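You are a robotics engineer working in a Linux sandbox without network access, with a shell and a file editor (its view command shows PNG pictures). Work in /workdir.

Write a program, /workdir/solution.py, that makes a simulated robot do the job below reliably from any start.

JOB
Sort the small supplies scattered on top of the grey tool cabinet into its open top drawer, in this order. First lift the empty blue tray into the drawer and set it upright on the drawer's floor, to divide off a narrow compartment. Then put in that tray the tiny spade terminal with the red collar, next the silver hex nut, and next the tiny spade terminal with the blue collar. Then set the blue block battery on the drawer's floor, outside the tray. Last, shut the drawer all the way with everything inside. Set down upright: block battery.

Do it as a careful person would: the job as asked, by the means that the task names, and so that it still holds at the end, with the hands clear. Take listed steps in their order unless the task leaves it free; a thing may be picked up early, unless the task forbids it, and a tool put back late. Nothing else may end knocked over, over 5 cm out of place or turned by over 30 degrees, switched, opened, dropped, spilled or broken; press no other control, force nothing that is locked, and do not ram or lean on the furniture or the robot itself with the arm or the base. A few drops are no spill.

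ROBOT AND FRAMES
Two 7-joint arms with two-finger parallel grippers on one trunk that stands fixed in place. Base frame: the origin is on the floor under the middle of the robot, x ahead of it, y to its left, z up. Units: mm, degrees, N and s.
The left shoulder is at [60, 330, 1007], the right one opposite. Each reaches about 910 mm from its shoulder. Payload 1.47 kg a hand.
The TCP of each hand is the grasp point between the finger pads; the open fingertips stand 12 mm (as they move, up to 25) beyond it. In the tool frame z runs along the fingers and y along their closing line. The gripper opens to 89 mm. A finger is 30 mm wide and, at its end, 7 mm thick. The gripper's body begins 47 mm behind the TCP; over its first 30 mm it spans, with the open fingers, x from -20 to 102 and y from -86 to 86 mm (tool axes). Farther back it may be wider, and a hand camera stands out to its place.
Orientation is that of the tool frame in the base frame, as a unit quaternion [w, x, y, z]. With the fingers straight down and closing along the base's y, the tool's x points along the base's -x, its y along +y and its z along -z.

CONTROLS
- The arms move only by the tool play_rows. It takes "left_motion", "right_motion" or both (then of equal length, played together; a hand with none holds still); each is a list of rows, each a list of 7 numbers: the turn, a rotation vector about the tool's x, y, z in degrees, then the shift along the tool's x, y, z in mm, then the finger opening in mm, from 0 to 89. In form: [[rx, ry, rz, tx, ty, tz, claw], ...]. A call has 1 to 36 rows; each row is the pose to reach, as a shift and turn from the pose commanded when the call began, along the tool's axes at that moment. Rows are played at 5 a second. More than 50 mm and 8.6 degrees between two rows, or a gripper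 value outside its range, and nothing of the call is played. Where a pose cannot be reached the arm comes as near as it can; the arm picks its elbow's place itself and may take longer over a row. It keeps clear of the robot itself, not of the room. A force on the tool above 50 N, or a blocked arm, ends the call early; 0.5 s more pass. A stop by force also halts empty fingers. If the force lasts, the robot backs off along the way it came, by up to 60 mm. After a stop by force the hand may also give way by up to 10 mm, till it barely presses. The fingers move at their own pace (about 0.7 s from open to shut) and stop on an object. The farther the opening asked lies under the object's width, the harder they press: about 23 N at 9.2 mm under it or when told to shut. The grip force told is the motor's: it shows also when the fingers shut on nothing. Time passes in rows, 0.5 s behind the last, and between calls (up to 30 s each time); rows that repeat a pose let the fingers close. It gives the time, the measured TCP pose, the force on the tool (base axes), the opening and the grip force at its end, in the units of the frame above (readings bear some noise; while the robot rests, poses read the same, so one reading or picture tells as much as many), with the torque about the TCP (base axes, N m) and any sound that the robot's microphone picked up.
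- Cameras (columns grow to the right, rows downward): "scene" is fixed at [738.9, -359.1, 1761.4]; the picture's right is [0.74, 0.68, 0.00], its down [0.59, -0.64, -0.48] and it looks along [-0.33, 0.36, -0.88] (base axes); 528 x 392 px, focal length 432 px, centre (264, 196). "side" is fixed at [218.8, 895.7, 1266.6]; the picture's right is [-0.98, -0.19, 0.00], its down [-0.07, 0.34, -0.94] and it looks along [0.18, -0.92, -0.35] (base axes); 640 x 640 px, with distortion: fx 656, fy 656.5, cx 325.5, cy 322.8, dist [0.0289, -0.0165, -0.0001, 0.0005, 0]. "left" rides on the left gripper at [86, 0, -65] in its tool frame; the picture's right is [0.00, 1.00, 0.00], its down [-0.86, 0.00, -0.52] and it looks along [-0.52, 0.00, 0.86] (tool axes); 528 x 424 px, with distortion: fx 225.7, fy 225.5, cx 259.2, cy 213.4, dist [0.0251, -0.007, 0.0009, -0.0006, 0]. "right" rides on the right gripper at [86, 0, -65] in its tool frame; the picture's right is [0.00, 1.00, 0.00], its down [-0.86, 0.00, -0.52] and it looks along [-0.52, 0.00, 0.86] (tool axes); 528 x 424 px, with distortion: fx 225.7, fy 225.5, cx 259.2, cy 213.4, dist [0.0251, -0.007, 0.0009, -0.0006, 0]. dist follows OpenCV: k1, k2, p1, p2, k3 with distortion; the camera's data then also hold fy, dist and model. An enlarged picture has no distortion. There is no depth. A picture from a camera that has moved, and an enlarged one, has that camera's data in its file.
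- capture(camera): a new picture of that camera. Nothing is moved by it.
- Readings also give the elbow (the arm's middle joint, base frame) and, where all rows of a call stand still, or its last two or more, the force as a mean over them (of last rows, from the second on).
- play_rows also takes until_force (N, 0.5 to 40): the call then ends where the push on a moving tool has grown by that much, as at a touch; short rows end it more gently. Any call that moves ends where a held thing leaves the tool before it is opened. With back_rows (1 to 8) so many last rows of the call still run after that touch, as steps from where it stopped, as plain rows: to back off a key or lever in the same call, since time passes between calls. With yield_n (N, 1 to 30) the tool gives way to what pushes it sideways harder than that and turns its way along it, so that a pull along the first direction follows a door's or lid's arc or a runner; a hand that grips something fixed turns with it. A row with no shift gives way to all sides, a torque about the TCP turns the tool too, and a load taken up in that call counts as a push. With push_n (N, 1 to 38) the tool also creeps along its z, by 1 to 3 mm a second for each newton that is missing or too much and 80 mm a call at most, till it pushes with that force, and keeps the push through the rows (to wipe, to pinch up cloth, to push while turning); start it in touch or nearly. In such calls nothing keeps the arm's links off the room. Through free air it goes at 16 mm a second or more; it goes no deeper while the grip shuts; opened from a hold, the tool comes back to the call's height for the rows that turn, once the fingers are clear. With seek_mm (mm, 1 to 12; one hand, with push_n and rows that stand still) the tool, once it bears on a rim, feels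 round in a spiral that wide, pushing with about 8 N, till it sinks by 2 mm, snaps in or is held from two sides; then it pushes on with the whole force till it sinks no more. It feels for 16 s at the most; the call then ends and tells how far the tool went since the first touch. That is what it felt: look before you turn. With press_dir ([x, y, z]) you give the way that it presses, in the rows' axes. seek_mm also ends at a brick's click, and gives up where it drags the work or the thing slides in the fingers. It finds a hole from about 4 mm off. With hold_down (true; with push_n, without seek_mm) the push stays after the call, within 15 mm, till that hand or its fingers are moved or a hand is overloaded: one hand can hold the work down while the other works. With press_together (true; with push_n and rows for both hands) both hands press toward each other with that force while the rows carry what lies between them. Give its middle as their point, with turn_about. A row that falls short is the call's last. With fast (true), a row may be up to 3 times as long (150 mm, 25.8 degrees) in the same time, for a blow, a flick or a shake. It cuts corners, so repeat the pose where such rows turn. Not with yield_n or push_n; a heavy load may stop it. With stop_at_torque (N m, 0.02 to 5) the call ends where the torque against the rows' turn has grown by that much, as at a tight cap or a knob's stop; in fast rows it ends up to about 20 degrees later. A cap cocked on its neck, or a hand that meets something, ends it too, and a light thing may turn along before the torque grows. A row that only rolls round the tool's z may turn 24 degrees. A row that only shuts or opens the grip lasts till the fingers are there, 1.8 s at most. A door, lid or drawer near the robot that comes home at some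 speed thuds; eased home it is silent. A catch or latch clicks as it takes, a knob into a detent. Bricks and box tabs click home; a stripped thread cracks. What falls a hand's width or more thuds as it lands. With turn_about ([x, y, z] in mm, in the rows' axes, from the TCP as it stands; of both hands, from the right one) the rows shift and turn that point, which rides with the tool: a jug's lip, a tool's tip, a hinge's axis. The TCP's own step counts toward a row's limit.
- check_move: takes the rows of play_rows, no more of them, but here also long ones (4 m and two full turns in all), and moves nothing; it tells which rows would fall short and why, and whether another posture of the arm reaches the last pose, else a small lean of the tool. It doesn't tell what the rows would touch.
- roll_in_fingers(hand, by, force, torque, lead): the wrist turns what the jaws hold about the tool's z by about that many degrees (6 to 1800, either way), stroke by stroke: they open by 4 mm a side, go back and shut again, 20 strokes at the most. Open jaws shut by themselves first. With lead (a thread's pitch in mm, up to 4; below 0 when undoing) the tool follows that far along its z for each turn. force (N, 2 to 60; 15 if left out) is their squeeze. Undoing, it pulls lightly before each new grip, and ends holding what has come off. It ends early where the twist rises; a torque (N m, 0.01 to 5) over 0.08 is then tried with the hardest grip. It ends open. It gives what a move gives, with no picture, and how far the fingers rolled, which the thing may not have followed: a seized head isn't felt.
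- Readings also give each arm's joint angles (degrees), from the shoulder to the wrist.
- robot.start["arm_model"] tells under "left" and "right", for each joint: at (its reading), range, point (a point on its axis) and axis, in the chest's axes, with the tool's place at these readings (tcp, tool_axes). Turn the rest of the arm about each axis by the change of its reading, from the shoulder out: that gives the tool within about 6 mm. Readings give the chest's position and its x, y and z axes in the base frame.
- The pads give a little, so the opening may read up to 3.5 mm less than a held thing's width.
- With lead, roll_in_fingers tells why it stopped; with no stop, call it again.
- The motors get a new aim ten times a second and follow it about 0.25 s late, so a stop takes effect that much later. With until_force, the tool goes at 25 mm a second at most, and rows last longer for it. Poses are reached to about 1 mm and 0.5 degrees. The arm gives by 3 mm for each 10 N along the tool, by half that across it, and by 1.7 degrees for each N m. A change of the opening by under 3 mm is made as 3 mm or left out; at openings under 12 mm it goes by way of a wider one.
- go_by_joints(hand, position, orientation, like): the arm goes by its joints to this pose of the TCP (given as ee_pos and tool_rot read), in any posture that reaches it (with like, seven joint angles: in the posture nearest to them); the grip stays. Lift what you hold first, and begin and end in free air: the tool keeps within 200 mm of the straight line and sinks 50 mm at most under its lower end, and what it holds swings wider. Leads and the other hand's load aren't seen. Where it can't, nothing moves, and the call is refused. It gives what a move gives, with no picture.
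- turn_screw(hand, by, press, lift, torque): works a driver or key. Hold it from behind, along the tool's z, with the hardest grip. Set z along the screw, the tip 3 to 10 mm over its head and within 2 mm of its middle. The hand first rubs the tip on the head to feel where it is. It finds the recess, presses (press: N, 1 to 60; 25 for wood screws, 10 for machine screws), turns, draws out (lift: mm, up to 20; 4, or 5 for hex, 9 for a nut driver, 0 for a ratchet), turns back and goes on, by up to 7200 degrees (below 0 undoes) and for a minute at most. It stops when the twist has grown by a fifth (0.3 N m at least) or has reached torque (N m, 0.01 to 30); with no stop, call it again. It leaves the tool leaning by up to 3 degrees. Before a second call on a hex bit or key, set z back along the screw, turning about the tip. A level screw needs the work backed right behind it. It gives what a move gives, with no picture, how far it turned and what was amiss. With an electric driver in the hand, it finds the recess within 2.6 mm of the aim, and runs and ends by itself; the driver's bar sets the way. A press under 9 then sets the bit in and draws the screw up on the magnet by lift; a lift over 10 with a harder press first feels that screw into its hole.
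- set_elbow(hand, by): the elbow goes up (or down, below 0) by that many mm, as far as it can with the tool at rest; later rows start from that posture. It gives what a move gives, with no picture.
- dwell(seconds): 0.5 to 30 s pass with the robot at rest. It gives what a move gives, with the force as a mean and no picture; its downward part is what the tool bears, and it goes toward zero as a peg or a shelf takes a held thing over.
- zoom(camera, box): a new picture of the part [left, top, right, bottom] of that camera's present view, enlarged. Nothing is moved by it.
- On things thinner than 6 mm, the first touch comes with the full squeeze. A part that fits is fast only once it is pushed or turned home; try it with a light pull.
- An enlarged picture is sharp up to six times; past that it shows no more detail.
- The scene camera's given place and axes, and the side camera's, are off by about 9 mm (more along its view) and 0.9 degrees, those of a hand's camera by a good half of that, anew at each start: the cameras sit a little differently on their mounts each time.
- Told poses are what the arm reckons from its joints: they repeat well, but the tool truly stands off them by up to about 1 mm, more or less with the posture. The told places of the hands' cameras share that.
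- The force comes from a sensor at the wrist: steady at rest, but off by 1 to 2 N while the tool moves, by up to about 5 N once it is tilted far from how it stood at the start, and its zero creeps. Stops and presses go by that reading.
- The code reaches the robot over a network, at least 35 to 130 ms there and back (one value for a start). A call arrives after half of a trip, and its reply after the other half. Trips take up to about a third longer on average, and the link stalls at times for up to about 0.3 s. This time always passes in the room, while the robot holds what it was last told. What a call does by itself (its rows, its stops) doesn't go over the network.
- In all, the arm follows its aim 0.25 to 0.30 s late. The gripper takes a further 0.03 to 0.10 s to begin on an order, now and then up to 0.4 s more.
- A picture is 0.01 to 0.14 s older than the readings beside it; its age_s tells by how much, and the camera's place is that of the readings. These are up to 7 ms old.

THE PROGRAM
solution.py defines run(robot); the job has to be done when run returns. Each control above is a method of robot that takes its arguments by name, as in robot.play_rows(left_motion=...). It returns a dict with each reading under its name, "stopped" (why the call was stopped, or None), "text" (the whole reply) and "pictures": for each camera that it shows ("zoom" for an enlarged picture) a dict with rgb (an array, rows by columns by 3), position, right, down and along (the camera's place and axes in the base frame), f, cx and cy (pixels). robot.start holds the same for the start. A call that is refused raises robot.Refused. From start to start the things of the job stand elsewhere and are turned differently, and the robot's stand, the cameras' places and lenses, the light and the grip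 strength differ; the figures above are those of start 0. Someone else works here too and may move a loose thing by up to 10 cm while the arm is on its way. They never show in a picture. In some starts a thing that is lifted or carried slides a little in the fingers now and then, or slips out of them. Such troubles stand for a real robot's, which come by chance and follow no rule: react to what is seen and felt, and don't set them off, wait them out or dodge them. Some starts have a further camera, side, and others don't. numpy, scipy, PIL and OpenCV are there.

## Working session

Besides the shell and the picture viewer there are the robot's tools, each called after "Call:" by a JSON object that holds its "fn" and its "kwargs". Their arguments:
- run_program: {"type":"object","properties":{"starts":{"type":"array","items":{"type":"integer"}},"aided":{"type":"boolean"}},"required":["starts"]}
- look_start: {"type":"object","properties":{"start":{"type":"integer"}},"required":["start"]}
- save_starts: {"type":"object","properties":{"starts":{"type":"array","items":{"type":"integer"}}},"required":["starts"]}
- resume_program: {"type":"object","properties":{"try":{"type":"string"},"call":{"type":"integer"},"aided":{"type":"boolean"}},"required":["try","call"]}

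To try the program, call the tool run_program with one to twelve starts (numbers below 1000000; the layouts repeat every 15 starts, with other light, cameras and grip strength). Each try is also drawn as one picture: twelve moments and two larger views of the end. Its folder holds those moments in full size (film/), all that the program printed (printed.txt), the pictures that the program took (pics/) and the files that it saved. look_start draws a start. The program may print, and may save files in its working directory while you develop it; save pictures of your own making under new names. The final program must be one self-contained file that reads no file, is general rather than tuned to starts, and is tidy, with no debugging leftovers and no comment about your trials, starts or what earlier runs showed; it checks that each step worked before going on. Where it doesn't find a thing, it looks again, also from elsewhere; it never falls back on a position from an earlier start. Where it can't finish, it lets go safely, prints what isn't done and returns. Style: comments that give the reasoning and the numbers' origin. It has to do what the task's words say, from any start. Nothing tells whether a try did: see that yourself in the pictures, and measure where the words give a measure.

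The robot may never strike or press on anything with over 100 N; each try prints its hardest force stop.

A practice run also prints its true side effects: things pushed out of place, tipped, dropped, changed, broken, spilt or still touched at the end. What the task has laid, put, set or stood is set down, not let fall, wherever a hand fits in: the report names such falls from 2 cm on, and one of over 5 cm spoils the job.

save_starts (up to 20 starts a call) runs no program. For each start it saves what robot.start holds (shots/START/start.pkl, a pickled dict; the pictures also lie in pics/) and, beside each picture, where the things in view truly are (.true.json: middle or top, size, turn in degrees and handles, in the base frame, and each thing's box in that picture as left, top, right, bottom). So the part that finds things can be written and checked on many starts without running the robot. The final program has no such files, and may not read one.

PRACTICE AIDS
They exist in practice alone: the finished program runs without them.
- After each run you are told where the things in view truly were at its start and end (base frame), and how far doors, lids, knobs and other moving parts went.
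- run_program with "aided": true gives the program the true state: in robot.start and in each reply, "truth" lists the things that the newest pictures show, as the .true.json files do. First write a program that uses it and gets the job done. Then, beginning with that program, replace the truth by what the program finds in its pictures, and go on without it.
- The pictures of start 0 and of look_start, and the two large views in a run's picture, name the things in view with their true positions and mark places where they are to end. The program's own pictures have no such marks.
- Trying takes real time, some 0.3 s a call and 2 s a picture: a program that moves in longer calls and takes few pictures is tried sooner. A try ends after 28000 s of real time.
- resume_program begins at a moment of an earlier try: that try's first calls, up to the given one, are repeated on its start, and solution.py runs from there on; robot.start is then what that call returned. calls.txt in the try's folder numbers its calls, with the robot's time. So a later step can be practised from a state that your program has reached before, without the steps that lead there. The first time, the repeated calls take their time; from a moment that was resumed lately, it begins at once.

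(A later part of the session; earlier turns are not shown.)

View /workdir/runs/019_start41/film.png

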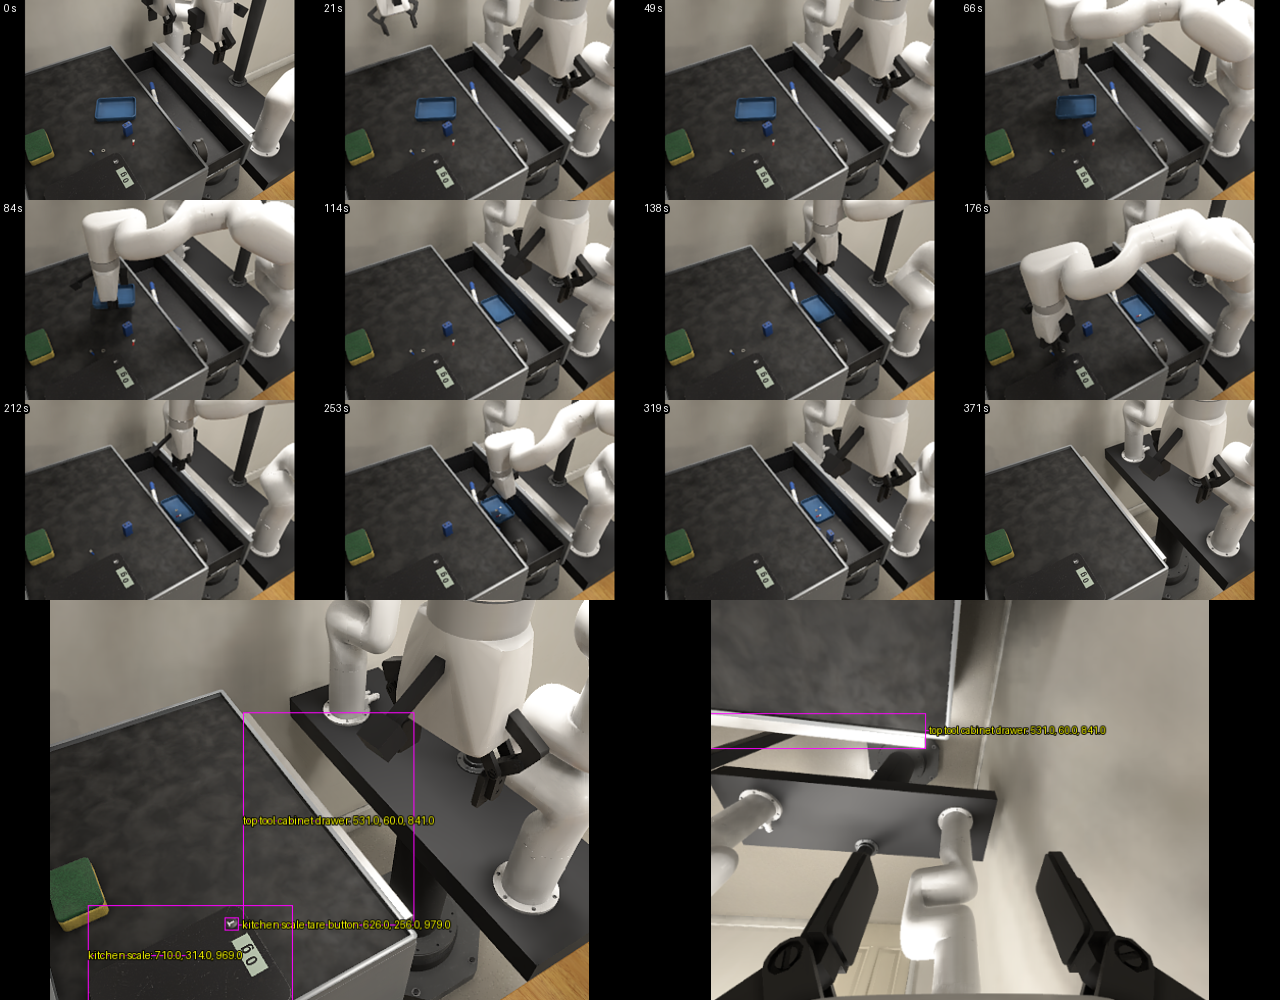

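```bash
cd /workdir && cat src/p1_geom.py src/p5_arm.py
```

```text
"""Sort a tray, two spade terminals, a nut and a battery into the tool cabinet's open drawer, and shut it.

All looking is done with the hand cameras.  They first measure their own mounts on the mat's
pattern and find the cabinet, the drawer and the tools in it.  Each thing is then found from
above, taken with a grasp that has room, and lowered till it bears.  It counts as put away only
when a new look shows it in its place; until then the same step looks for it and takes it again,
which also mends a slip or a thing that someone has moved.
"""
from contextlib import suppress
from dataclasses import astuple, dataclass, field, replace
from functools import cached_property, lru_cache
from itertools import cycle, islice, product

import cv2
import numpy as np
from scipy.optimize import least_squares
from scipy.spatial.transform import Rotation

# ---------------------------------------------------------------------------
# Sizes in mm.  Those of the furniture and the things are their given sizes,
# filled in by touch and from enlarged pictures.  Where anything stands is
# found anew in every run.
# ---------------------------------------------------------------------------
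TOP = 960.0             # the mat on top of the cabinet
RIM_TOP = 970.0         # the rim round the mat
RIM_WIDTH = 8.0
CABINET_WIDTH = 680.0
CABINET_DEPTH = 460.0
FLOOR = 799.0           # the drawer's floor
DRAWER_WIDTH = 600.0    # inside
DRAWER_DEPTH = 402.0
PANEL_TOP = 930.6       # the drawer's front panel
PANEL_THICK = 16.0
LINER = 4.0             # the drawer's own front wall, behind the panel
HANDLE_OUT = 32.0       # how far the pull stands before the panel
TRAY = np.array([130.0, 90.0, 22.0])
TRAY_WALL = 3.0
TRAY_FLOOR = 3.0
BATTERY = np.array([26.0, 17.5, 45.0])   # the case, without its 3 mm snaps
TERMINAL = np.array([22.0, 8.0, 5.0])
NUT = np.array([11.5, 11.5, 5.0])        # across its corners

# The robot, from its description and its arm model.
SIDE = {"left": 1, "right": -1}
CAMERA = np.array([86.0, 0.0, -65.0])    # hand camera in the tool frame
CAMERA_LEAN = 31.0      # the tool leaning so much makes that camera look straight down
WRIST = (76.0, 247.0)   # the wrist joint lies this far beside and behind the TCP
REACH = 639.0           # from shoulder to wrist: 10 mm short of a straight arm
# Fingertips beyond the TCP against the opening, felt on the mat.
TIP_BY_OPENING = ([0, 15, 25, 40, 60, 89], [24.6, 25.4, 25.2, 24.3, 21.3, 12.6])
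UP = np.array([0.0, 0.0, 1.0])


def turn(axis, degrees):
    return Rotation.from_euler(axis, degrees, degrees=True).as_matrix()


def heading(degrees):
    """Level unit vector in that direction."""
    return turn("z", degrees)[:, 0]


def wrap(degrees, period=360.0):
    return (degrees + period / 2) % period - period / 2


def tip_length(opening):
    return float(np.interp(opening, *TIP_BY_OPENING))


def hand_boxes(opening):
    """The hand as boxes (low corner, high corner) in the tool frame, read off
    its outline in enlarged side pictures.  The first two are the finger ends."""
    half, tip = opening / 2, tip_length(opening)
    knuckle = float(np.interp(opening, [0, 20, 89], [56, 61, 86]))
    sided = [((-15, half, tip - 9), (15, half + 7, tip)),
             ((-15, half, tip - 40), (15, half + 13, tip - 9)),
             ((-15, half, tip - 52), (15, half + 20, tip - 40)),
             ((-12, half, tip - 62), (12, (half + 20 + knuckle) / 2, tip - 52)),
             ((-12, half, -95), (12, knuckle, tip - 62))]
    boxes = []
    for low, high in sided:
        boxes += [(low, high), ((low[0], -high[1], low[2]), (high[0], -low[1], high[2]))]
    boxes += [((-24, -51, -75), (24, 51, -47)),      # body
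              ((-38, -51, -190), (38, 56, -75)),     # body and flange
              ((-54, -20, -123), (-28, 20, -84)),    # box on the hand's back
              ((38, -14, -130), (108, 14, -66))]     # camera and its stalk
    return np.array(boxes, float)


def corners(low, high):
    return np.array([[x, y, z] for x in (low[0], high[0])
                     for y in (low[1], high[1]) for z in (low[2], high[2])], float)


# ---------------------------------------------------------------------------
# Arms
# ---------------------------------------------------------------------------
class Mishap(Exception):
    """A step didn't go as planned; it can be tried again."""


class GiveUp(Exception):
    """The job can't be finished."""


FINGERS_DOWN = np.diag([1.0, -1.0, -1.0])


@dataclass(frozen=True)
class Pose:
    """The TCP with the fingers down and the camera's side (tool x) toward `yaw`, then
    tilted about the tool's x (roll) and y (pitch; above 0 the camera's side rises).
    yaw is not wrapped: it tells which way round the wrist has to turn."""
    position: np.ndarray
    yaw: float
    pitch: float = 0.0
    roll: float = 0.0

    @classmethod
    def of(cls, position, axes):
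        """From a rotation matrix; yaw comes out within 180 degrees of 0."""
        normal = np.cross(-UP, axes[:, 2])
        sine = np.linalg.norm(normal)
        lean = Rotation.from_rotvec(normal * np.arctan2(sine, -axes[2, 2]) / max(sine, 1e-9))
        plumb = lean.as_matrix().T @ axes
        roll, pitch, _ = Rotation.from_matrix(plumb.T @ axes).as_rotvec(degrees=True)
        return cls(np.array(position, float), np.degrees(np.arctan2(plumb[1, 0], plumb[0, 0])), pitch, roll)

    @classmethod
    def putting(cls, tool_point, world_point, yaw, pitch=0.0, roll=0.0):
        """The pose that brings a point of the tool frame to a point of the world."""
        pose = cls(np.zeros(3), yaw, pitch, roll)
        return pose.moved(world_point - pose.axes @ tool_point)

    @cached_property
    def axes(self):
        tilt = Rotation.from_rotvec([self.roll, self.pitch, 0], degrees=True).as_matrix()
        return turn("z", self.yaw) @ FINGERS_DOWN @ tilt

    def moved(self, shift):
        return replace(self, position=self.position + shift)

    def at_height(self, z):
        return self.moved((z - self.position[2]) * UP)

    def world(self, tool_points):
        return self.position + tool_points @ self.axes.T

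    def tips_at(self, z, opening):
        """Raised or lowered till the lowest corner of a fingertip is at that height."""
        side, tip = opening / 2 + 7, tip_length(opening)
        return self.moved((z - self.world(corners((-15, -side, tip), (15, side, tip)))[:, 2].min()) * UP)

    def toward(self, other, share):
        return Pose(*(a + share * (b - a) for a, b in zip(astuple(self), astuple(other))))


class Arm:
    def __init__(self, robot, name):
        self.robot, self.name, self.camera = robot, name, Camera()
        self.readings = robot.start
        self.opening = min(89.0, self.width)    # as commanded
        self.model = {key: np.array(value, float) for key, value in robot.start["arm_model"][name].items()}
        self.chest = np.array(robot.start["chest position"]), np.transpose(robot.start["chest axes"])
        self.shoulder = self.links(self.joints)[0][0]
        # A wall stands close on the right.  Until the cabinet tells where, the elbow keeps near the shoulder.
        self.least_elbow_y = -abs(self.shoulder[1]) - 30

    @property
    def width(self):
        return self.readings[self.name + "_grip_width"]

    @property
    def joints(self):
        return np.array(self.readings[self.name + "_joint angles"], float)

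    @property
    def pose(self):
        w, *xyz = self.readings[self.name + "_tool_rot"]
        pose = Pose.of(self.readings[self.name + "_ee_pos"], Rotation.from_quat([*xyz, w]).as_matrix())
        # Joint 7 reads about 0 when the camera's side points away from the shoulder.
        by_joint = self.azimuth(pose.position) + SIDE[self.name] * self.joints[6]
        return replace(pose, yaw=by_joint + wrap(pose.yaw - by_joint))

    def azimuth(self, point):
        return np.degrees(np.arctan2(point[1] - self.shoulder[1], point[0] - self.shoulder[0]))

    def distance(self, point):
        return np.linalg.norm(point[:2] - self.shoulder[:2])

    def unwound(self, pose):
        outward = self.azimuth(pose.position)
        return replace(pose, yaw=outward + wrap(pose.yaw - outward))

    def wrist(self, pose):
        """The wrist joint from the shoulder, and how far joint 7 stands from its middle."""
        x, y, z = pose.axes.T
        span = pose.position - WRIST[1] * z - self.shoulder
        outward = heading(self.azimuth(self.shoulder + span))
        ahead = np.array([outward @ x, outward @ y])
        ahead /= np.linalg.norm(ahead)
        return span - WRIST[0] * (ahead[0] * x + ahead[1] * y), abs(np.degrees(np.arctan2(ahead[1], ahead[0])))

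    def can_take(self, pose):
        """A quick test.  Near joint 7's end (175 degrees) the arm would swing its elbow instead."""
        span, twist = self.wrist(pose)
        return np.linalg.norm(span) < REACH and twist < 145

    def drawn_in(self, pose):
        """The pose, moved toward the shoulder as far as is needed to reach it."""
        inward = -heading(self.azimuth(pose.position))
        for _ in range(80):
            if np.linalg.norm(self.wrist(pose)[0]) < REACH:
                break
            pose = pose.moved(2 * inward)
        return pose

    def links(self, joints):
        """For these joint angles: a point on each joint's axis, those axes, the TCP and the tool's axes."""
        model, (shift, spin), points, axes = self.model, self.chest, [], []
        turns = Rotation.from_rotvec(model["axis"] * (joints - model["at"])[:, None], degrees=True).as_matrix()
        for point, axis, joint in zip(model["point"], model["axis"], turns):
            points.append(shift + spin @ point)
            axes.append(spin @ axis)
            shift, spin = points[-1] - spin @ joint @ point, spin @ joint
        return np.array(points), np.array(axes), shift + spin @ model["tcp"], spin @ model["tool_axes"].T

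    def can_go(self, *goals):
        """The thorough test.  The arm follows rows with the least joint motion, so its posture on
        the way is known beforehand: no joint may near its end, nor the elbow the wall or the top."""
        joints, (low, high) = self.joints, self.model["range"].T
        least_y = min(self.least_elbow_y, self.links(joints)[0][3, 1] - 3)
        for pose in self._path(goals, 220.0):
            for _ in range(2):
                points, axes, tcp, tool = self.links(joints)
                miss = [*(pose.position - tcp), *Rotation.from_matrix(pose.axes @ tool.T).as_rotvec()]
                jacobian = np.vstack([np.cross(axes, tcp - points).T, axes.T])
                joints = joints + np.degrees(np.linalg.pinv(jacobian) @ miss)
            if points[3, 1] < least_y or points[3, 2] < TOP + 140 or np.any((joints < low + 8) | (joints > high - 8)):
                return False
        return True

    def _play(self, poses, **options):
        """Play poses as rows, in as many calls as they need.  Returns why it stopped, or None."""
        while poses:
            start, rows = self.pose, []
            for pose in poses[:36]:
                if rows and abs(pose.yaw - start.yaw) > 150:    # a row's turn has to stay under 180
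                    break
                rows.append([*Rotation.from_matrix(start.axes.T @ pose.axes).as_rotvec(degrees=True),
                             *((pose.position - start.position) @ start.axes), self.opening])
            try:
                self.readings = self.robot.play_rows(**{self.name + "_motion": np.array(rows).tolist()}, **options)
            except self.robot.Refused as refusal:
                return str(refusal)
            if self.readings["stopped"]:
                return self.readings["stopped"]
            poses = poses[len(rows):]
        return None

    def _between(self, start, goal, share):
        """The wrist goes round the shoulder in an arc: a chord would fold the arm and push the elbow back."""
        pose = start.toward(goal, share)
        spans = [self.wrist(each)[0] * [1, 1, 0] for each in (start, goal, pose)]
        first, last, now = np.linalg.norm(spans, axis=1)
        return pose.moved(spans[2] * ((first + share * (last - first)) / now - 1))

    def _path(self, goals, speed):
        """Legs that each start and end slowly, so no corner is cut."""
        poses, start = [], self.pose
        for goal in goals:
            swing = abs(goal.yaw - start.yaw) + np.hypot(goal.pitch - start.pitch, goal.roll - start.roll)
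            places = [self._between(start, goal, share).position for share in np.linspace(0, 1, 9)]
            length = 8 * np.linalg.norm(np.diff(places, axis=0), axis=1).max()
            # Five rows a second, each of 8.6 degrees at most.
            count = int(np.ceil(max(length / (speed / 5), swing / 7.8))) + 2
            paces = np.minimum(np.minimum(np.arange(1, count + 1), np.arange(count, 0, -1)), 3)
            poses += [self._between(start, goal, share) for share in np.cumsum(paces) / paces.sum()]
            start = goal
        return poses

    def move(self, *goals, speed=220.0, opening=None):
        """Go through free air."""
        if opening is not None:
            self.opening = float(opening)
        stopped = self._play(self._path(goals, speed))
        miss = np.linalg.norm(self.pose.position - goals[-1].position)
        if stopped or miss > 12:
            raise Mishap(stopped or f"the {self.name} hand fell short by {miss:.0f} mm")

    def straighten(self):
        """Joints 1 and 3 drift against each other from move to move; undo that, in free air."""
        like = self.joints
        if abs(like[2]) > 12:
            like[0], like[2] = like[0] + like[2], 0.0
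            with suppress(self.robot.Refused):      # nothing has moved then, and the drift does no harm yet
                self.readings = self.robot.go_by_joints(
                    hand=self.name, position=self.readings[self.name + "_ee_pos"],
                    orientation=self.readings[self.name + "_tool_rot"], like=like.tolist())

    def feel(self, goal, force, speed=25.0):
        """Go toward the goal till something pushes back that hard.  True if it did."""
        start = self.pose
        count = max(1, int(np.ceil(np.linalg.norm(goal.position - start.position) / (speed / 5))))
        stopped = self._play([start.toward(goal, (k + 1) / count) for k in range(count)], until_force=force)
        if stopped and "as much as was asked" not in stopped:
            raise Mishap(stopped)
        return bool(stopped)

    def grip(self, opening):
        self.opening = float(opening)
        stopped = self._play([self.pose] * 3)
        if stopped:
            raise Mishap(stopped)

    def look(self):
        reply = self.robot.capture(camera=self.name)
        return View(reply["pictures"][self.name], self.camera, self.width)

    def look_closely(self, view, point, radius):
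        """An enlarged picture of that much round a point of the present view."""
        height, width = view.rgb.shape[:2]
        spots = view.pixel(point + corners([-radius, -radius, 0], [radius, radius, 0]))
        # Past six times, enlarging shows no more.
        half = np.minimum(max(np.ptp(spots, axis=0).max() / 2, width / 12), [width / 2, height / 2])
        middle = np.clip((spots.min(0) + spots.max(0)) / 2, half, [width, height] - half)
        box = np.round([*(middle - half), *(middle + half)]).astype(int).tolist()
        reply = self.robot.zoom(camera=self.name, box=box)
        return View(reply["pictures"]["zoom"], self.camera, self.width)


# ---------------------------------------------------------------------------
# Room to move
# ---------------------------------------------------------------------------
def edge_points(low, high, spacing):
    ends = corners(low, high)
    return np.vstack([np.linspace(a, b, 2 + int(np.abs(b - a).sum() / spacing))
                      for k, a in enumerate(ends) for b in ends[:k] if np.count_nonzero(a - b) == 1])


@lru_cache(maxsize=None)
def hand_points(opening):
    """Points on the hand's edges, and how much air each should have under it."""
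    parts = [edge_points(low, high, 3 if k < 4 else 6) for k, (low, high) in enumerate(hand_boxes(opening))]
    air = np.concatenate([np.full(len(part), 0.0 if k < 2 else 4.0) for k, part in enumerate(parts)])
    return np.vstack(parts), air


class Relief:
    """Heights over a grid.  The hand comes from above, so all below a height counts as solid."""

    def __init__(self, grid, heights):
        self.grid, self.levels = grid, np.unique(heights)
        maps = []
        for level in self.levels:
            solid = (heights >= level).astype(np.uint8)
            outside, inside = (np.minimum(cv2.distanceTransform(mask, cv2.DIST_L2, 5), 99)
                               for mask in (1 - solid, solid))
            maps.append((outside - inside + solid - 0.5) * grid.cell)
        self.maps = np.array(maps + [np.full(grid.shape, 99.0)])

    def room(self, points, air=0.0, shifts=np.zeros(2)):
        """The least level distance from these points to anything that reaches higher than
        they do; with many shifts, one such distance for each."""
        cells = np.round((points[:, :2] - self.grid.origin + shifts[..., None, :]) / self.grid.cell).astype(int)
        rows, cols = np.moveaxis(np.clip(cells, 0, np.array(self.grid.shape) - 1), -1, 0)
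        return self.maps[np.searchsorted(self.levels, points[:, 2] - air, "right"), rows, cols].min(-1)

    def hand_room(self, pose, opening, shifts=np.zeros(2)):
        points, air = hand_points(round(opening))
        return self.room(pose.world(points), air, shifts)
```

```bash
cd /workdir && sed -n 1,330p src/p6_job.py
```

```text
# ---------------------------------------------------------------------------
# Ways to take hold
# ---------------------------------------------------------------------------
@dataclass
class Grasp:
    pose: Pose
    opening: float      # on the way down
    cost: float


def sine(degrees):
    return abs(np.sin(np.radians(degrees)))


def small_grasps(kind, thing):
    """The fingertips go right down to the ground.  A tilt, to reach far or past a wall, lifts them
    off it at the part: that gap has to stay well under a blade's 2.5 mm."""
    if kind == "nut":       # the pads turn it onto its flats
        turns = [(yaw, 0) for yaw in range(0, 360, 15)]
    else:
        turns = [(thing.yaw + side + skew, skew) for side in (0, 180)
                 for skew in (0, -10, 10, -20, 20, -32, 32, -45, 45, -60, 60)]
    for (yaw, skew), pitch, roll, slide in product(turns, (0, 3, -3, 6, -6, 10, -10, 16, -16, 24, -24),
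                                                   (0, 3, -3, 6, -6), (0, -6, 6, -11, 11)):
        gap = (15 + np.sign(pitch) * slide) * sine(pitch) + 15 * sine(roll)
        if gap > (3.0 if kind == "nut" else 2.0):
            continue
        # The part's width as the fingers meet it, and 7 mm of play on each side.
        opening = round(25 if kind == "nut" else 21 + 22 * sine(skew))
        aim = thing.middle
        if (pitch or slide) and kind != "nut":
            aim = aim + 6 * heading(thing.yaw)      # the blade's edges hold where the round collar would slip
        pose = Pose.putting([slide, 0, tip_length(opening)], aim, yaw, pitch, roll)
        yield Grasp(pose.tips_at(thing.z + 0.3, opening), opening,
                    (0.12 + 0.02 * abs(slide)) * abs(skew) + 4 * gap + 0.2 * abs(pitch) + 0.25 * abs(slide))


def tray_grasps(thing):
    """The tray is wider than the hand opens, so a wall is pinched: best a long one, near its middle."""
    for side, slide, flip, pitch, roll in product((0, 90, 180, 270), (0, -12, 12, -25, 25), (0, 180),
                                                  (0, 6, -6, 12, -12, 20, -20), (0, 8, -8, 16, -16)):
        along, outward = heading(thing.yaw + side), heading(thing.yaw + side + 90)
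        wall = thing.middle + outward * (TRAY[0 if side % 180 else 1] - TRAY_WALL) / 2 + slide * along
        pose = Pose.putting([0, 0, tip_length(22)], wall, thing.yaw + side + flip, pitch, roll)
        # Pinching rolls the tray with the hand: that may lift its far side, but not press it down.
        if roll == 0 or pose.axes[:, 2] @ outward < 0:
            yield Grasp(pose.tips_at(thing.z + TRAY_FLOOR + 3, 22), 22,
                        (25 if side % 180 else 0) + 0.15 * abs(slide) + 0.5 * abs(pitch) + 0.6 * abs(roll))


def standing_grasps(thing):
    """The battery by its upper 28 mm, best across the thin way: the pads then hold it squarely."""
    for side, pitch in product((0, 90, 180, 270), (0, 6, -6, 12, -12, 18, -18, 24, -24, 30, 36)):
        opening = round(thing.size[0 if side % 180 else 1] + 24)
        pose = Pose.putting([0, 0, tip_length(opening) - 10], thing.middle, thing.yaw + side, pitch)
        yield Grasp(pose.tips_at(thing.z + 17, opening), opening, (5 if side % 180 else 0) + 0.3 * abs(pitch))


def leaning_grasps(thing):
    """A hand that leans toward a lying battery's snaps stands it up by tipping over a quarter turn.
    At both ends of that turn the camera has to stay off the ground, so it may dip by 42 degrees at most."""
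    for pitch, play in product((55, 48, -35, -28), (22, 12)):
        opening = round(thing.size[1] + play)
        aim = thing.middle + 0.2 * abs(pitch) * heading(thing.yaw)
        pose = Pose.putting([0, 0, tip_length(opening)], aim, thing.yaw + 180 * (pitch > 0), pitch)
        yield Grasp(pose.tips_at(thing.z + 1.5, opening), opening, 0.1 * (55 - abs(pitch)) + 0.4 * (22 - play))


def lying_grasps(thing):
    """Where the hand can't lean so, any hold will do to take the battery to a place where it can."""
    yield from leaning_grasps(thing)
    for side, skew, pitch, slide, play in product((0, 90, 180, 270), (0, -15, 15, -30, 30),
                                                  (0, 10, -10, 20, -20, -30), (0, -12, 12), (18, 9)):
        # Its width as the fingers meet it; the snaps add 3 mm to the case.
        opening = round(np.abs(heading(side + skew + 90)[:2]) @ (thing.size[:2] + [3, 0]) + play)
        pose = Pose.putting([slide, 0, tip_length(opening)], thing.middle, thing.yaw + side + skew, pitch)
        yield Grasp(pose.tips_at(thing.z + 1.5, opening), opening,
                    40 + (6 if side % 180 else 0) + 0.3 * (abs(skew) + abs(pitch) + abs(slide)) + 0.4 * (18 - play))


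def grasps_for(kind, thing):
    if kind in SMALL_PARTS:
        return small_grasps(kind, thing)
    if kind == "tray":
        return tray_grasps(thing)
    return lying_grasps(thing) if thing.toppled else standing_grasps(thing)


@dataclass
class Hold:
    """A thing in the hand: how it lay and was taken, and its middle and axes in the tool frame."""
    kind: str
    thing: Thing
    grasp: Grasp
    middle: np.ndarray
    axes: np.ndarray

    def setting(self, target):
        """The hand's pose that makes the thing lie as the target does."""
        axes = target.axes @ self.axes.T
        return Pose.of(target.middle - axes @ self.middle, axes)


# ---------------------------------------------------------------------------
# The job
# ---------------------------------------------------------------------------
SMALL_PARTS = ("red terminal", "nut", "blue terminal")
ORDER = ("tray", *SMALL_PARTS, "battery")
CARRY_HEIGHT = TOP + 48 + 22 + 25   # of the TCP: the battery's height, air, and the fingers
SURVEY_SHIFTS = (0.0, -30.0, 25.0)  # a survey that is repeated looks from a little elsewhere
# A sighting from close by has to score this much.
SURE = {"tray": -0.8, "battery": -0.6, "red terminal": 0.5, "blue terminal": 0.55, "nut": 0.6}


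class Job:
    def __init__(self, robot):
        self.arms = {name: Arm(robot, name) for name in SIDE}
        self.busy = None        # the arm that is out of its parking place
        self.cabinet = self.grid = self.clutter = None
        self.top_views = []
        self.last_place = {}    # kind -> where to look first
        self.placed = {}        # kind -> Thing, as it was seen lying in the drawer
        self.failed = []        # poses at which a grasp or a setting down went wrong
        self.clearings = []     # places of the top that things were taken from, and so are known to be free
        self.missed = None      # where the last look from beside the fingers showed nothing
        self.hold = None

    # -- getting about -------------------------------------------------------
    def park(self):
        """The busy arm goes high up before its own shoulder, out of the other arm's way."""
        arm = self.busy
        if arm:
            self.rise(arm)
            outward = 6.0 if arm.name == "right" else 10.0
            arm.move(Pose(arm.shoulder + 370 * heading(outward) + 290 * UP, outward), opening=89)
            arm.straighten()
            self.busy = None

    def use(self, arm):
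        if self.busy is not arm:
            self.park()
        self.busy = arm
        self.rise(arm)
        return arm

    def rise(self, arm):
        """Straight up till the hand is over everything."""
        pose = arm.pose
        if pose.position[2] < CARRY_HEIGHT - 2:
            arm.move(arm.drawn_in(pose.at_height(CARRY_HEIGHT)), speed=120)

    def lower(self, arm, goal):
        """Go where there should be room, ready to stop at a touch."""
        for _ in range(2):      # a moving wrist's force reading is noisy: a stop counts when it repeats
            if not arm.feel(goal, 4.0):
                return
        raise Mishap("the hand met something on its way down")

    def view_from(self, arm, eye, yaw, pitch=CAMERA_LEAN):
        arm.move(Pose.putting(CAMERA, np.array(eye, float), yaw, pitch), opening=89)
        return arm.look()

    def view_over(self, arm, place, aside=0.0):
        """Look down on a place of the top or the drawer, with the wrist turned little."""
        self.use(arm)
        u, v = self.cabinet.local(place.xy)
        if place.z < TOP:   # from over the middle of the opening; from its front, to see under the top
            u = np.clip(-100 - 2 * max(u + 20, 0), self.cabinet.panel + 25, 0)
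        eye = self.cabinet.world(u, v + aside, TOP + 210)
        poses = [arm.unwound(Pose.putting(CAMERA, eye, arm.azimuth(eye) + twist, pitch))
                 for pitch in (CAMERA_LEAN, 22, 14) for twist in (0, 30, -30, 60, -60, 90, -90, 120, -120)]
        poses = [pose for pose in poses if arm.can_take(pose)]
        poses.append(arm.drawn_in(Pose.putting(CAMERA, eye, arm.azimuth(eye), CAMERA_LEAN + 10)))
        pose = next(filter(arm.can_go, poses), None)
        if pose is None:
            raise Mishap(f"the {arm.name} hand can't look there")
        arm.move(pose, opening=89)
        return arm.look()

    # -- the lie of the land ---------------------------------------------------
    def survey_top(self, shift):
        """Three overlapping views by each hand of the space before it, with the wrist turned
        differently for each.  From 280 mm up a view spans 650 x 400 mm."""
        views = {}
        for name in sorted(SIDE, key=lambda name: self.arms[name] is not self.busy):
            arm, side = self.use(self.arms[name]), SIDE[name]
            y = 50 + side * (190 - abs(shift))
            views[name] = [self.view_from(arm, (540 + shift, y, TOP + 280), -90 * side),
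                           self.view_from(arm, (700 + shift, y - 20 * side, TOP + 280), 0),
                           self.view_from(arm, (600 + shift, y, TOP + 230), 55 * side, 12)]
        self.top_views = views["left"] + views["right"]
        return views

    def drawer_places(self):
        """From over these three, the camera sees all of the drawer's open part."""
        return [Thing(self.cabinet.world(-90.0, v), FLOOR, 0.0, NUT) for v in (170.0, 0.0, -170.0)]

    def get_bearings(self, attempt):
        """Calibrate the hand cameras; find the cabinet, its drawer and the tools in it."""
        agreeing = [calibrate(views) for views in self.survey_top(SURVEY_SHIFTS[attempt]).values()]
        cabinet = self.cabinet = find_cabinet(self.top_views)
        if min(agreeing) < 40 or cabinet is None:
            raise Mishap("the cabinet's top wasn't made out")
        # The left arm has room to fold for these views.
        left = self.use(self.arms["left"])
        views = [self.view_from(left, [*place.xy, TOP + 200], cabinet.yaw - 90) for place in self.drawer_places()]
        refine_front(views, cabinet)
        cabinet.panel = find_panel(views, cabinet)
        if cabinet.panel is None:
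            raise Mishap("the open drawer wasn't made out")
        x, y = cabinet.origin
        self.grid = Grid(x - 340, x + 540, y - 440, y + 440, 2.0)
        self.clutter = Relief(self.grid, np.where(drawer_clutter(views, cabinet, self.grid), TOP, 0.0))
        # The wall is 500 mm from the cabinet's middle; the elbow's housing takes 60 of them.
        self.arms["right"].least_elbow_y = y - 500 + 60 + 15
        self.park()
        return True

    def relief(self, without):
        """The furniture, the tools in the drawer, and what has been put there."""
        cabinet, xy = self.cabinet, self.grid.xy
        u, v = cabinet.local(xy)
        heights = np.zeros(self.grid.shape)
        wide = np.abs(v) < CABINET_WIDTH / 2
        heights[wide & (u > cabinet.panel - PANEL_THICK - HANDLE_OUT) & (u <= 0)] = PANEL_TOP
        heights[wide & (u > 0) & (u < CABINET_DEPTH)] = RIM_TOP
        heights[cabinet.on_mat(xy)] = TOP
        inside = cabinet.in_drawer(xy)
        # Tools count as tall as the fingers are slim; the rest of the hand passes over them.
        heights[inside] = np.where(self.clutter.maps[1][inside] < 0, FLOOR + 46, FLOOR)
        for kind, thing in self.placed.items():
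            if kind != without and not (without == "tray" and kind in SMALL_PARTS):
                heights[thing.covers(xy, 0.5)] = thing.z + thing.size[2]
                if kind == "tray":
                    heights[thing.covers(xy, -TRAY_WALL - 0.5)] = FLOOR + TRAY_FLOOR
        return Relief(self.grid, heights)

    # -- finding ---------------------------------------------------------------
    def ground(self, view, z, margin=0.0):
        """A test of which points are bare mat, or bare drawer floor in that view's sight."""
        if z == TOP:
            return lambda xy: self.cabinet.on_mat(xy, margin)
        return lambda xy: (self.cabinet.floor_in_sight(view, xy, margin)
                           & (self.clutter.room(np.zeros((1, 3)), shifts=xy) > -3))

    def sightings(self, kind):
        """Places where the survey's views show that thing, the best agreed first."""
        x, y = self.cabinet.origin
        grid = Grid(x - 30, x + 490, y - 370, y + 370, 1.0)
        seen = [thing for view in self.top_views for thing in find(kind, view, grid, TOP, self.cabinet.on_mat)]
        near = 5.0 if kind in SMALL_PARTS else 15.0

        def support(thing):
            return sum(np.exp(3 * other.score) for other in (thing, *seen)
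                       if np.linalg.norm(other.xy - thing.xy) < near)

        places = []
        for thing in sorted(seen, key=support, reverse=True):
            if all(np.linalg.norm(thing.xy - other.xy) > 20 for other in places):
                places.append(thing)
        return places

    def sight(self, kind, arm, view, guess, within):
        """The thing as the present view, enlarged, shows it near the guess; or None."""
        radius = within + {"tray": 90, "battery": 45}.get(kind, 24)
        close = arm.look_closely(view, np.array([*guess.xy, guess.z]), radius)
        grid = Grid.around(guess.xy, radius + 10, 0.25 if radius < 40 else 0.5)
        found = []
        for z in {guess.z} if within < 50 else (TOP, FLOOR + TRAY_FLOOR * (kind in SMALL_PARTS)):
            # Parts of the tools can pass for the small things, but none for the tray.
            likely = self.cabinet.in_drawer if kind == "tray" and z < TOP else self.ground(view, z)
            found += find(kind, close, grid, z, lambda xy: np.linalg.norm(xy - guess.xy) < within and likely(xy))
        thing = max(found, key=lambda thing: thing.score, default=None)
        return thing if thing and thing.score > SURE[kind] else None

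    def follow_tray(self, arm, view):
        """Bring the tray's place in the drawer up to date, if this view shows it.  True if it has moved."""
        before = self.placed["tray"]
        now = self.sight("tray", arm, view, before, 110) or before
        shift = np.linalg.norm(now.xy - before.xy) + abs(wrap(now.yaw - before.yaw, 180))
        # A corner alone fits a tray that is turned either way, so a big change has to fit clearly better.
        if shift > 10 and overlap(view, now) < overlap(view, before) + 0.08:
            return False
        self.placed["tray"] = now
        return shift > 7

    def guesses(self, kind):
        """Where to look, the likeliest first.  When the old pictures are used up, new ones are taken."""
        if kind in self.last_place:
            yield from [self.last_place[kind]] * 2
        else:
            yield from self.sightings(kind)[:2]
        for shift in SURVEY_SHIFTS[1:]:
            if kind in self.last_place:     # it has been in the hand, so it may lie in the drawer
                yield from self.drawer_places()
            self.survey_top(shift)
            yield from self.sightings(kind)[:3]

    def arm_for(self, place):
        """On the top, the nearer arm.  Over the drawer, the left one, which has room for its elbow."""
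        if place.z < TOP:
            return self.arms["left"]
        return min(self.arms.values(), key=lambda arm: arm.distance(place.xy))

    def locate(self, kind):
        """The thing as seen from above, and that view."""
        # Glare or a finger may hide it from one place and not from another.
        for guess, aside in zip(self.guesses(kind), cycle((0.0, 60.0, -60.0))):
            arm = self.arm_for(guess)
            view = self.view_over(arm, guess, aside)
            thing = self.sight(kind, arm, view, guess, 15)
            # It may have bounced or been moved by up to 10 cm; then this very view shows it.
            nearby = None if thing else self.sight(kind, arm, view, guess, 120)
            if nearby:
                arm = self.arm_for(nearby)
                view = self.view_over(arm, nearby, aside / 2)
                thing = self.sight(kind, arm, view, nearby, 15)
            if not thing:
                continue
            if thing.z < TOP and kind != "tray":
                self.follow_tray(arm, view)
                thing.z = FLOOR + TRAY_FLOOR * bool(self.placed["tray"].covers(thing.xy, -TRAY_WALL))
            self.last_place[kind] = thing
            return thing, view
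        raise GiveUp(f"the {kind} wasn't found")

    def is_stowed(self, kind, thing):
        if kind in SMALL_PARTS:
```

```bash
cd /workdir && sed -n 330,640p src/p6_job.py
```

```text
        if kind in SMALL_PARTS:
            return thing.z == FLOOR + TRAY_FLOOR
        # Resting on the floor alone: not on a tool or on the tray's wall.
        return thing.z == FLOOR and not thing.toppled and self.relief(kind).room(thing.sole()) > -2

    # -- picking up --------------------------------------------------------------
    def stigma(self, pose):
        """What it costs to try again a pose that has failed."""
        return 12 * sum(np.linalg.norm(pose.position - other.position) < 7 and abs(wrap(pose.yaw - other.yaw)) < 8
                        for other in self.failed)

    def approach(self, arm, grasp, thing):
        """The way down: from carrying height to a last look, to just over the thing, to the grasp."""
        clear = grasp.pose.moved((min(thing.size[2], 28) + 2) * UP)
        return [arm.drawn_in(clear.at_height(CARRY_HEIGHT)), arm.drawn_in(clear.moved(25 * UP)), clear, grasp.pose]

    def plan_grasp(self, kind, arm, thing, view):
        """The best grasp that this arm can make, or None."""
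        grid = Grid.around(thing.xy, 130, 1.0)
        marks, _ = sharp_things(view, grid, thing.z, self.ground(view, thing.z, 4.0)(grid.xy), 0.07)
        # Seen from above, a thing's top spreads beyond its foot.
        marks &= ~thing.covers(grid.xy, {"tray": 12, "battery": 8}.get(kind, 4))
        neighbours, relief = Relief(grid, np.where(marks, thing.z + 45, 0.0)), self.relief(kind)
        best = None
        for grasp in sorted(grasps_for(kind, thing), key=lambda grasp: grasp.cost):
            if best and grasp.cost > best.cost:
                break
            pose = grasp.pose = arm.unwound(grasp.pose)
            room = relief.hand_room(pose, grasp.opening) if arm.can_take(pose) else 0
            if room < 0.5:
                continue
            # The furniture is certain; a mark in the picture may be only a shadow.
            crowding = np.clip(7 - neighbours.hand_room(pose, grasp.opening), 0, 12)
            grasp.cost += (2.0 * max(6 - room, 0) + 1.2 * crowding
                           + 0.01 * abs(pose.yaw - arm.azimuth(pose.position)) + self.stigma(pose))
            if best is None or grasp.cost < best.cost:
                way = self.approach(arm, grasp, thing)
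                if arm.can_take(way[2]) and arm.can_go(*way):
                    best = grasp
        return best

    def choose_grasp(self, kind, thing, view):
        """An arm and its grasp: the arm that has just looked, unless the other can do clearly better."""
        choices = []
        for arm in sorted(self.arms.values(), key=lambda arm: arm is not self.busy):
            grasp = self.plan_grasp(kind, arm, thing, view)
            if grasp:
                choices.append((grasp.cost + 4 * len(choices), arm, grasp))
                if grasp.cost < 6:
                    break
        if not choices:
            raise GiveUp(f"no hand can get at the {kind}")
        return min(choices, key=lambda choice: choice[0])[1:]

    def confirm(self, thing, seen):
        """A thing may have been moved while the hand was on its way.  But a tall neighbour can also
        hide it from beside the fingers: that is so if it was missed before and still lies there."""
        if not seen and (self.missed is None or np.linalg.norm(thing.xy - self.missed) > 3):
            self.missed = thing.xy
            raise Mishap("it is no longer where it was seen")

    def pick_up(self, kind, thing, view):
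        arm, grasp = self.choose_grasp(kind, thing, view)
        above, hover, clear, pose = self.approach(self.use(arm), grasp, thing)
        self.failed.append(pose)
        arm.move(above, opening=grasp.opening)
        self.lower(arm, hover)
        again = self.sight(kind, arm, arm.look(), thing, 8)
        self.confirm(thing, again is not None)
        # The arm's own reckoning of its height can be 3 mm out, so the ground is found by touch.
        if kind in SMALL_PARTS:
            pose = pose.moved([*((again or thing).xy - thing.xy), 0])
            self.lower(arm, pose.moved(7 * UP))
            if not arm.feel(pose.moved(-7 * UP), 2.5, speed=8):
                raise Mishap("the fingertips didn't meet the ground")
            # The tips draw back a little as they shut; the arm's give keeps them on the ground.
            arm.move(arm.pose.moved(-(0.8 + 7 * sine(pose.roll)) * UP))
        else:
            self.lower(arm, clear)
            if arm.feel(pose, 4.0, speed=15):
                arm.move(arm.pose.moved(2 * UP))
            self.confirm(thing, overlap(arm.look(), thing) > (0.6 if kind == "tray" else 0.45))
        arm.grip(0)
        middle = (thing.middle - pose.position) @ pose.axes
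        if kind == "tray":      # the pinch has laid its wall flat between the fingers
            pose = replace(pose, roll=0.0)
            middle = (thing.middle - pose.position) @ pose.axes
            to_wall = min((TRAY[:2] - TRAY_WALL) / 2, key=lambda half: abs(half - abs(middle[1])))
            middle[1] = np.sign(middle[1]) * to_wall
        self.hold = Hold(kind, thing, grasp, middle, pose.axes.T @ thing.axes)
        arm.move(clear, hover, speed=60)
        self.check_hold(arm)
        self.failed.pop()
        if thing.z == TOP:
            self.clearings.append(thing.xy)
        return arm

    def is_holding(self, arm):
        if self.hold is None:
            return False
        # The tray's wall is 3 mm thick, a terminal's blade 7 wide.
        return arm.width > (12 if self.hold.kind == "battery" else 1.0)

    def check_hold(self, arm):
        if not self.is_holding(arm):
            raise Mishap("it isn't in the fingers")

    # -- setting down --------------------------------------------------------------
    def best_setting(self, arm, options, spots, aim=None):
        """Options are (the hand's pose, the thing, a cost) for a spot at the origin.  Of all options at
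        all spots, the one with the most room round hand and thing, near the aim, that the arm can go to."""
        relief, opening, ranked = self.relief(self.hold.kind), self.release_opening(arm), []
        for pose, target, cost in options:
            rooms = relief.room(target.sole(), shifts=spots)
            free = spots[rooms > 1]
            rooms = np.minimum(rooms[rooms > 1], relief.hand_room(pose, opening, free))
            if self.hold.kind == "tray":
                # Later the hand has to come down inside it, with a finger's room before the far wall.
                later = Pose(np.array([0, 0, FLOOR + 30]), self.cabinet.yaw + 90)
                inner = np.outer(TRAY[1] / 2 - 25 - rooms, heading(self.cabinet.yaw)[:2])
                rooms = np.minimum(rooms, relief.hand_room(later.moved(20 * UP), 19, free + inner))
            # Room beyond 22 mm counts less; it only helps to get at a thing that has toppled.
            merits = np.minimum(rooms, 11 + rooms / 2) - cost
            if aim is not None:
                merits -= 0.4 * np.linalg.norm(free - aim, axis=1)
            for k in np.argsort(-merits)[:400]:
                if rooms[k] > 1:
                    there = arm.unwound(pose.moved([*free[k], 0]))
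                    ranked.append((merits[k] - self.stigma(there), there, replace(target, xy=free[k])))
        ranked.sort(key=lambda item: -item[0])
        within_reach = (item[1:] for item in ranked if arm.can_take(item[1].moved(15 * UP)))
        for pose, target in islice(within_reach, 120):
            if arm.can_go(arm.drawn_in(pose.at_height(CARRY_HEIGHT)), pose):
                return pose, target
        return None

    def release_opening(self, arm):
        return round(arm.width + (18 if self.hold.kind == "battery" else 10))

    def plan_setting(self, arm):
        """The hand's pose for putting down what it holds, and how the thing then lies."""
        hold, cabinet, origin = self.hold, self.cabinet, np.zeros(2)
        if hold.kind in SMALL_PARTS:
            tray, opening = self.placed["tray"], self.release_opening(arm)
            spots = tray.xy + Grid(-48, 48, -28, 28, 2.0).xy.reshape(-1, 2) @ turn("z", tray.yaw)[:2, :2].T
            options = []
            for side, pitch in product((0, 90, 180, 270), (0, 12, -12, 24, -24)):
                pose = Pose.putting(hold.middle, np.zeros(3), cabinet.yaw + side, pitch)
                options.append((pose.tips_at(FLOOR + TRAY_FLOOR + 0.5, opening),
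                                Thing(origin, FLOOR + TRAY_FLOOR, pose.yaw, TERMINAL), 0.3 * abs(pitch)))
            # In a row, a finger's width apart, so that the last one still finds room.
            slot = tray.xy + 32 * (SMALL_PARTS.index(hold.kind) - 1) * heading(tray.yaw)[:2]
            return self.best_setting(arm, options, spots, slot)
        plan = None
        if not hold.thing.toppled:
            spots = cabinet.world(*np.meshgrid(np.arange(cabinet.panel + 30, -30, 2.0), np.arange(-260.0, 261, 4)))
            spots = spots.reshape(-1, 2)
            if hold.kind == "battery":
                spots = spots[~self.placed["tray"].covers(spots, 25)]
            targets = [Thing(origin, FLOOR, cabinet.yaw + side, hold.thing.size) for side in (0, 90, 180, 270)]
            plan = self.best_setting(arm, [(hold.setting(target), target, 0.0) for target in targets], spots)
        if plan is None and hold.kind == "battery":
            # By way of the top: stood up if this hold allows it, else laid so that it can be stood up.
            # Both arms reach the middle of the top's front part.
            spots = np.array(self.clearings)
            middle = min(spots, key=lambda xy: np.linalg.norm(xy - cabinet.world(130.0, 0.0)))
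            targets = [Thing(origin, TOP, yaw, BATTERY) for yaw in range(0, 360, 20)]
            plan = self.best_setting(arm, [(hold.setting(target), target, 0.0) for target in targets], spots, middle)
            if plan is None:
                self.failed.append(hold.grasp.pose)
                targets = [replace(target, size=hold.thing.size) for target in targets]
                plan = self.best_setting(arm, [(hold.setting(target), target, -3 * self.ways_to_lean(target, middle))
                                               for target in targets], spots, middle)
        return plan

    def ways_to_lean(self, battery, xy):
        """How many leaning grasps the arms could make if the battery lay there."""
        poses = [(arm, arm.unwound(grasp.pose)) for arm in self.arms.values()
                 for grasp in islice(leaning_grasps(replace(battery, xy=xy)), 0, None, 2)]
        return sum(arm.can_take(pose) and arm.can_go(pose.at_height(CARRY_HEIGHT), pose) for arm, pose in poses)

    def let_go(self, arm, pose):
        """Lower what is held till it bears, open, and draw the fingers clear."""
        self.lower(arm, pose.moved(22 * UP))
        # It bears early if it has slid in the fingers; so an early touch counts when it repeats.
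        for _ in range(2):
            if not arm.feel(pose.moved(-12 * UP), 4.0, speed=10):
                raise Mishap("nothing was felt under it")
            if arm.pose.position[2] < pose.position[2] + 5:
                break
        self.open_hand(arm)

    def open_hand(self, arm):
        if self.hold.kind in SMALL_PARTS:       # fingertips that bear on the tray would drag it as they open
            arm.move(arm.pose.moved(1.5 * UP))
        opening, self.hold = self.release_opening(arm), None
        arm.grip(opening)
        arm.move(arm.drawn_in(arm.pose.moved(35 * UP)), speed=50)

    def set_down(self, arm):
        kind = self.hold.kind
        self.rise(arm)
        for _ in range(3):
            plan = self.plan_setting(arm)
            if plan is None:
                self.failed.append(self.hold.grasp.pose)
                raise Mishap("this hold fits nowhere")
            pose, target = plan
            arm.move(arm.drawn_in(pose.at_height(CARRY_HEIGHT)), speed=150)
            self.check_hold(arm)
            if kind == "tray" or target.z == TOP or not self.follow_tray(arm, arm.look()):
                break
        self.failed.append(pose)
        self.last_place[kind] = target
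        self.let_go(arm, pose)
        self.failed.pop()

    def stow(self, kind):
        """True if a look shows the thing where it belongs; else it is taken there."""
        self.placed.pop(kind, None)
        thing, view = self.locate(kind)
        if self.is_stowed(kind, thing):
            self.placed[kind] = thing
            return True
        self.set_down(self.pick_up(kind, thing, view))
        return False

    # -- shutting ------------------------------------------------------------------
    def shut_drawer(self):
        """Push on the pull with the closed fingers: steadily, lest the battery tip, and the last part slowly."""
        arm, cabinet = self.use(self.arms["left"]), self.cabinet

        def before_pull(panel, gap):
            # The fingers' edge (15 mm from their middle) bears on the pull's lip.
            point = cabinet.world(panel - PANEL_THICK - HANDLE_OUT - 15 - gap, 0.0, PANEL_TOP - 18)
            return Pose.putting([0, 0, tip_length(0)], point, cabinet.yaw)

        start, home = before_pull(cabinet.panel, 12), before_pull(PANEL_THICK, 0)
        arm.move(start.at_height(CARRY_HEIGHT), opening=6)
        self.lower(arm, start)
        # The drawer runs with about 5 N; its catch takes well under 18 N more.
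        if not arm.feel(before_pull(PANEL_THICK, 25), 25.0):
            arm.feel(before_pull(PANEL_THICK, -12), 18.0, speed=10)
        short = (home.position - arm.pose.position) @ heading(cabinet.yaw)
        arm.move(arm.pose.moved(-15 * heading(cabinet.yaw)), speed=50)
        self.rise(arm)
        if abs(short) > 8:
            raise Mishap(f"it stopped {short:.0f} mm before the place where it is shut")
        if not looks_shut(self.view_from(arm, cabinet.world(-85.0, 0.0, TOP + 200), cabinet.yaw - 90), cabinet):
            raise Mishap("it didn't stay shut")
        return True

    # -- mishaps -------------------------------------------------------------------
    def recover(self):
        """Put back what is still held, or note where it left the hand; then get clear."""
        arm, hold = self.busy, self.hold
        if self.is_holding(arm):
            self.rise(arm)
            arm.move(arm.drawn_in(hold.grasp.pose.at_height(CARRY_HEIGHT)), speed=150)
            self.last_place[hold.kind] = hold.thing
            self.let_go(arm, hold.grasp.pose)
        elif hold:
            xy = arm.pose.world(hold.middle)[:2]
            self.last_place[hold.kind] = replace(hold.thing, xy=xy, z=TOP if self.cabinet.local(xy)[0] > 0 else FLOOR)
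            self.hold = None
        self.park()

    def persist(self, name, step, tries):
        """Repeat step(attempt) till it returns True, recovering after each mishap."""
        troubled = False
        for attempt in range(tries):
            try:
                if troubled:
                    self.recover()
                    troubled = False
                if step(attempt):
                    return
            except Mishap as mishap:
                print(f"{name}: {mishap}")
                troubled = True
        raise GiveUp(f"{name}: no success in {tries} tries")

    def stand_down(self):
        """End with empty hands, clear of everything."""
        with suppress(Mishap):
            self.recover()
        with suppress(Mishap):
            arm = self.busy
            # What couldn't be put back is set on whatever lies right under it.
            if self.is_holding(arm) and arm.feel(arm.pose.at_height(FLOOR), 4.0):
                self.open_hand(arm)
            self.park()


def run(robot):
    job = Job(robot)
    try:
        job.persist("first look", job.get_bearings, len(SURVEY_SHIFTS))
        for kind in ORDER:
            job.persist(kind, lambda _: job.stow(kind), 10)
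            job.park()
        # Nothing can be mended in a shut drawer, so each thing is looked at once more.
        for kind in ORDER:
            job.persist(kind, lambda _: job.stow(kind), 6)
        job.park()
        job.persist("drawer", lambda _: job.shut_drawer(), 3)
        print("Done: everything is in the drawer, and the drawer is shut.")
    except (GiveUp, Mishap) as reason:
        left = [f"the {kind} isn't put away" for kind in ORDER if kind not in job.placed]
        print(f"Not done ({reason}):", ", ".join([*left, "the drawer isn't shut"]))
    job.stand_down()
```

```bash
cd /workdir && ls runs/019_start41 && cat runs/019_start41/printed.txt && echo ---- && cat runs/019_start30/printed.txt && echo ---- && for s in 30 31 32 33 34 35 36 37 38 39 40 41; do echo "== $s"; cat runs/019_start$s/printed.txt; done
```

```text
calls.txt
film
film.png
pics
printed.txt
solution.py
tray: stopped in row 9 (left hand): the held thing left the tool; the commanded pose is now the measured one
blue terminal: stopped in row 31 (left hand): the held thing left the tool; the commanded pose is now the measured one
Done: everything is in the drawer, and the drawer is shut.
----
tray: stopped in row 8 (right hand): the held thing left the tool; the commanded pose is now the measured one
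blue terminal: stopped in row 11 (left hand): the held thing left the tool; the commanded pose is now the measured one
Not done (no hand can get at the blue terminal): the blue terminal isn't put away, the battery isn't put away, the drawer isn't shut
----
== 30
tray: stopped in row 8 (right hand): the held thing left the tool; the commanded pose is now the measured one
blue terminal: stopped in row 11 (left hand): the held thing left the tool; the commanded pose is now the measured one
Not done (no hand can get at the blue terminal): the blue terminal isn't put away, the battery isn't put away, the drawer isn't shut
== 31
Done: everything is in the drawer, and the drawer is shut.
== 32
Done: everything is in the drawer, and the drawer is shut.
== 33
Done: everything is in the drawer, and the drawer is shut.
== 34
Done: everything is in the drawer, and the drawer is shut.
== 35
Done: everything is in the drawer, and the drawer is shut.
== 36
Done: everything is in the drawer, and the drawer is shut.
== 37
tray: it is no longer where it was seen
Done: everything is in the drawer, and the drawer is shut.
== 38
Done: everything is in the drawer, and the drawer is shut.
== 39
Done: everything is in the drawer, and the drawer is shut.
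== 40
Done: everything is in the drawer, and the drawer is shut.
== 41
tray: stopped in row 9 (left hand): the held thing left the tool; the commanded pose is now the measured one
blue terminal: stopped in row 31 (left hand): the held thing left the tool; the commanded pose is now the measured one
Done: everything is in the drawer, and the drawer is shut.
```

```bash
cd /workdir && cut -c1-200 runs/019_start41/calls.txt | sed -n 95,175p
```

```text
95 176.2 s capture
96 176.3 s zoom
97 178.2 s play_rows
98 180.3 s play_rows
99 181.5 s play_rows
100 183.3 s play_rows
101 185.5 s play_rows
102 186.9 s play_rows
103 191.9 s play_rows
104 192.0 s capture
105 192.1 s zoom
106 200.3 s play_rows
107 202.1 s play_rows
108 205.5 s play_rows
109 206.7 s play_rows
110 208.1 s play_rows
111 209.9 s play_rows
112 212.5 s play_rows
113 215.7 s play_rows
114 215.8 s capture
115 215.9 s zoom
116 216.1 s zoom
117 219.9 s play_rows
118 221.2 s go_by_joints
119 224.8 s play_rows
120 224.8 s capture
121 224.9 s zoom
122 228.8 s play_rows
123 231.0 s play_rows
124 231.1 s capture
125 231.2 s zoom
126 233.1 s play_rows
127 235.2 s play_rows
128 236.5 s play_rows
129 238.1 s play_rows
130 240.3 s play_rows
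131 241.7 s play_rows
132 246.3 s play_rows
133 246.4 s capture
134 246.5 s zoom
135 253.5 s play_rows
136 255.9 s play_rows
137 259.1 s play_rows
138 260.4 s go_by_joints
139 263.6 s play_rows
140 263.7 s capture
141 263.8 s zoom
142 263.9 s zoom
143 265.4 s play_rows
144 265.5 s capture
145 265.6 s zoom
146 265.7 s zoom
147 269.5 s play_rows
148 270.7 s go_by_joints
149 274.7 s play_rows
150 274.8 s capture
151 274.9 s zoom
152 277.8 s play_rows
153 278.6 s play_rows
154 278.7 s capture
155 278.8 s zoom
156 280.7 s play_rows
157 283.3 s play_rows
158 283.4 s capture
159 285.0 s play_rows
160 287.6 s play_rows
161 291.4 s play_rows
162 291.5 s capture
163 291.6 s zoom
164 299.8 s play_rows
165 301.0 s play_rows
166 304.1 s play_rows
167 305.7 s play_rows
168 307.5 s play_rows
169 310.1 s play_rows
170 315.2 s play_rows
171 315.3 s capture
172 315.4 s zoom
173 315.7 s zoom
174 319.1 s play_rows
175 320.9 s go_by_joints
```

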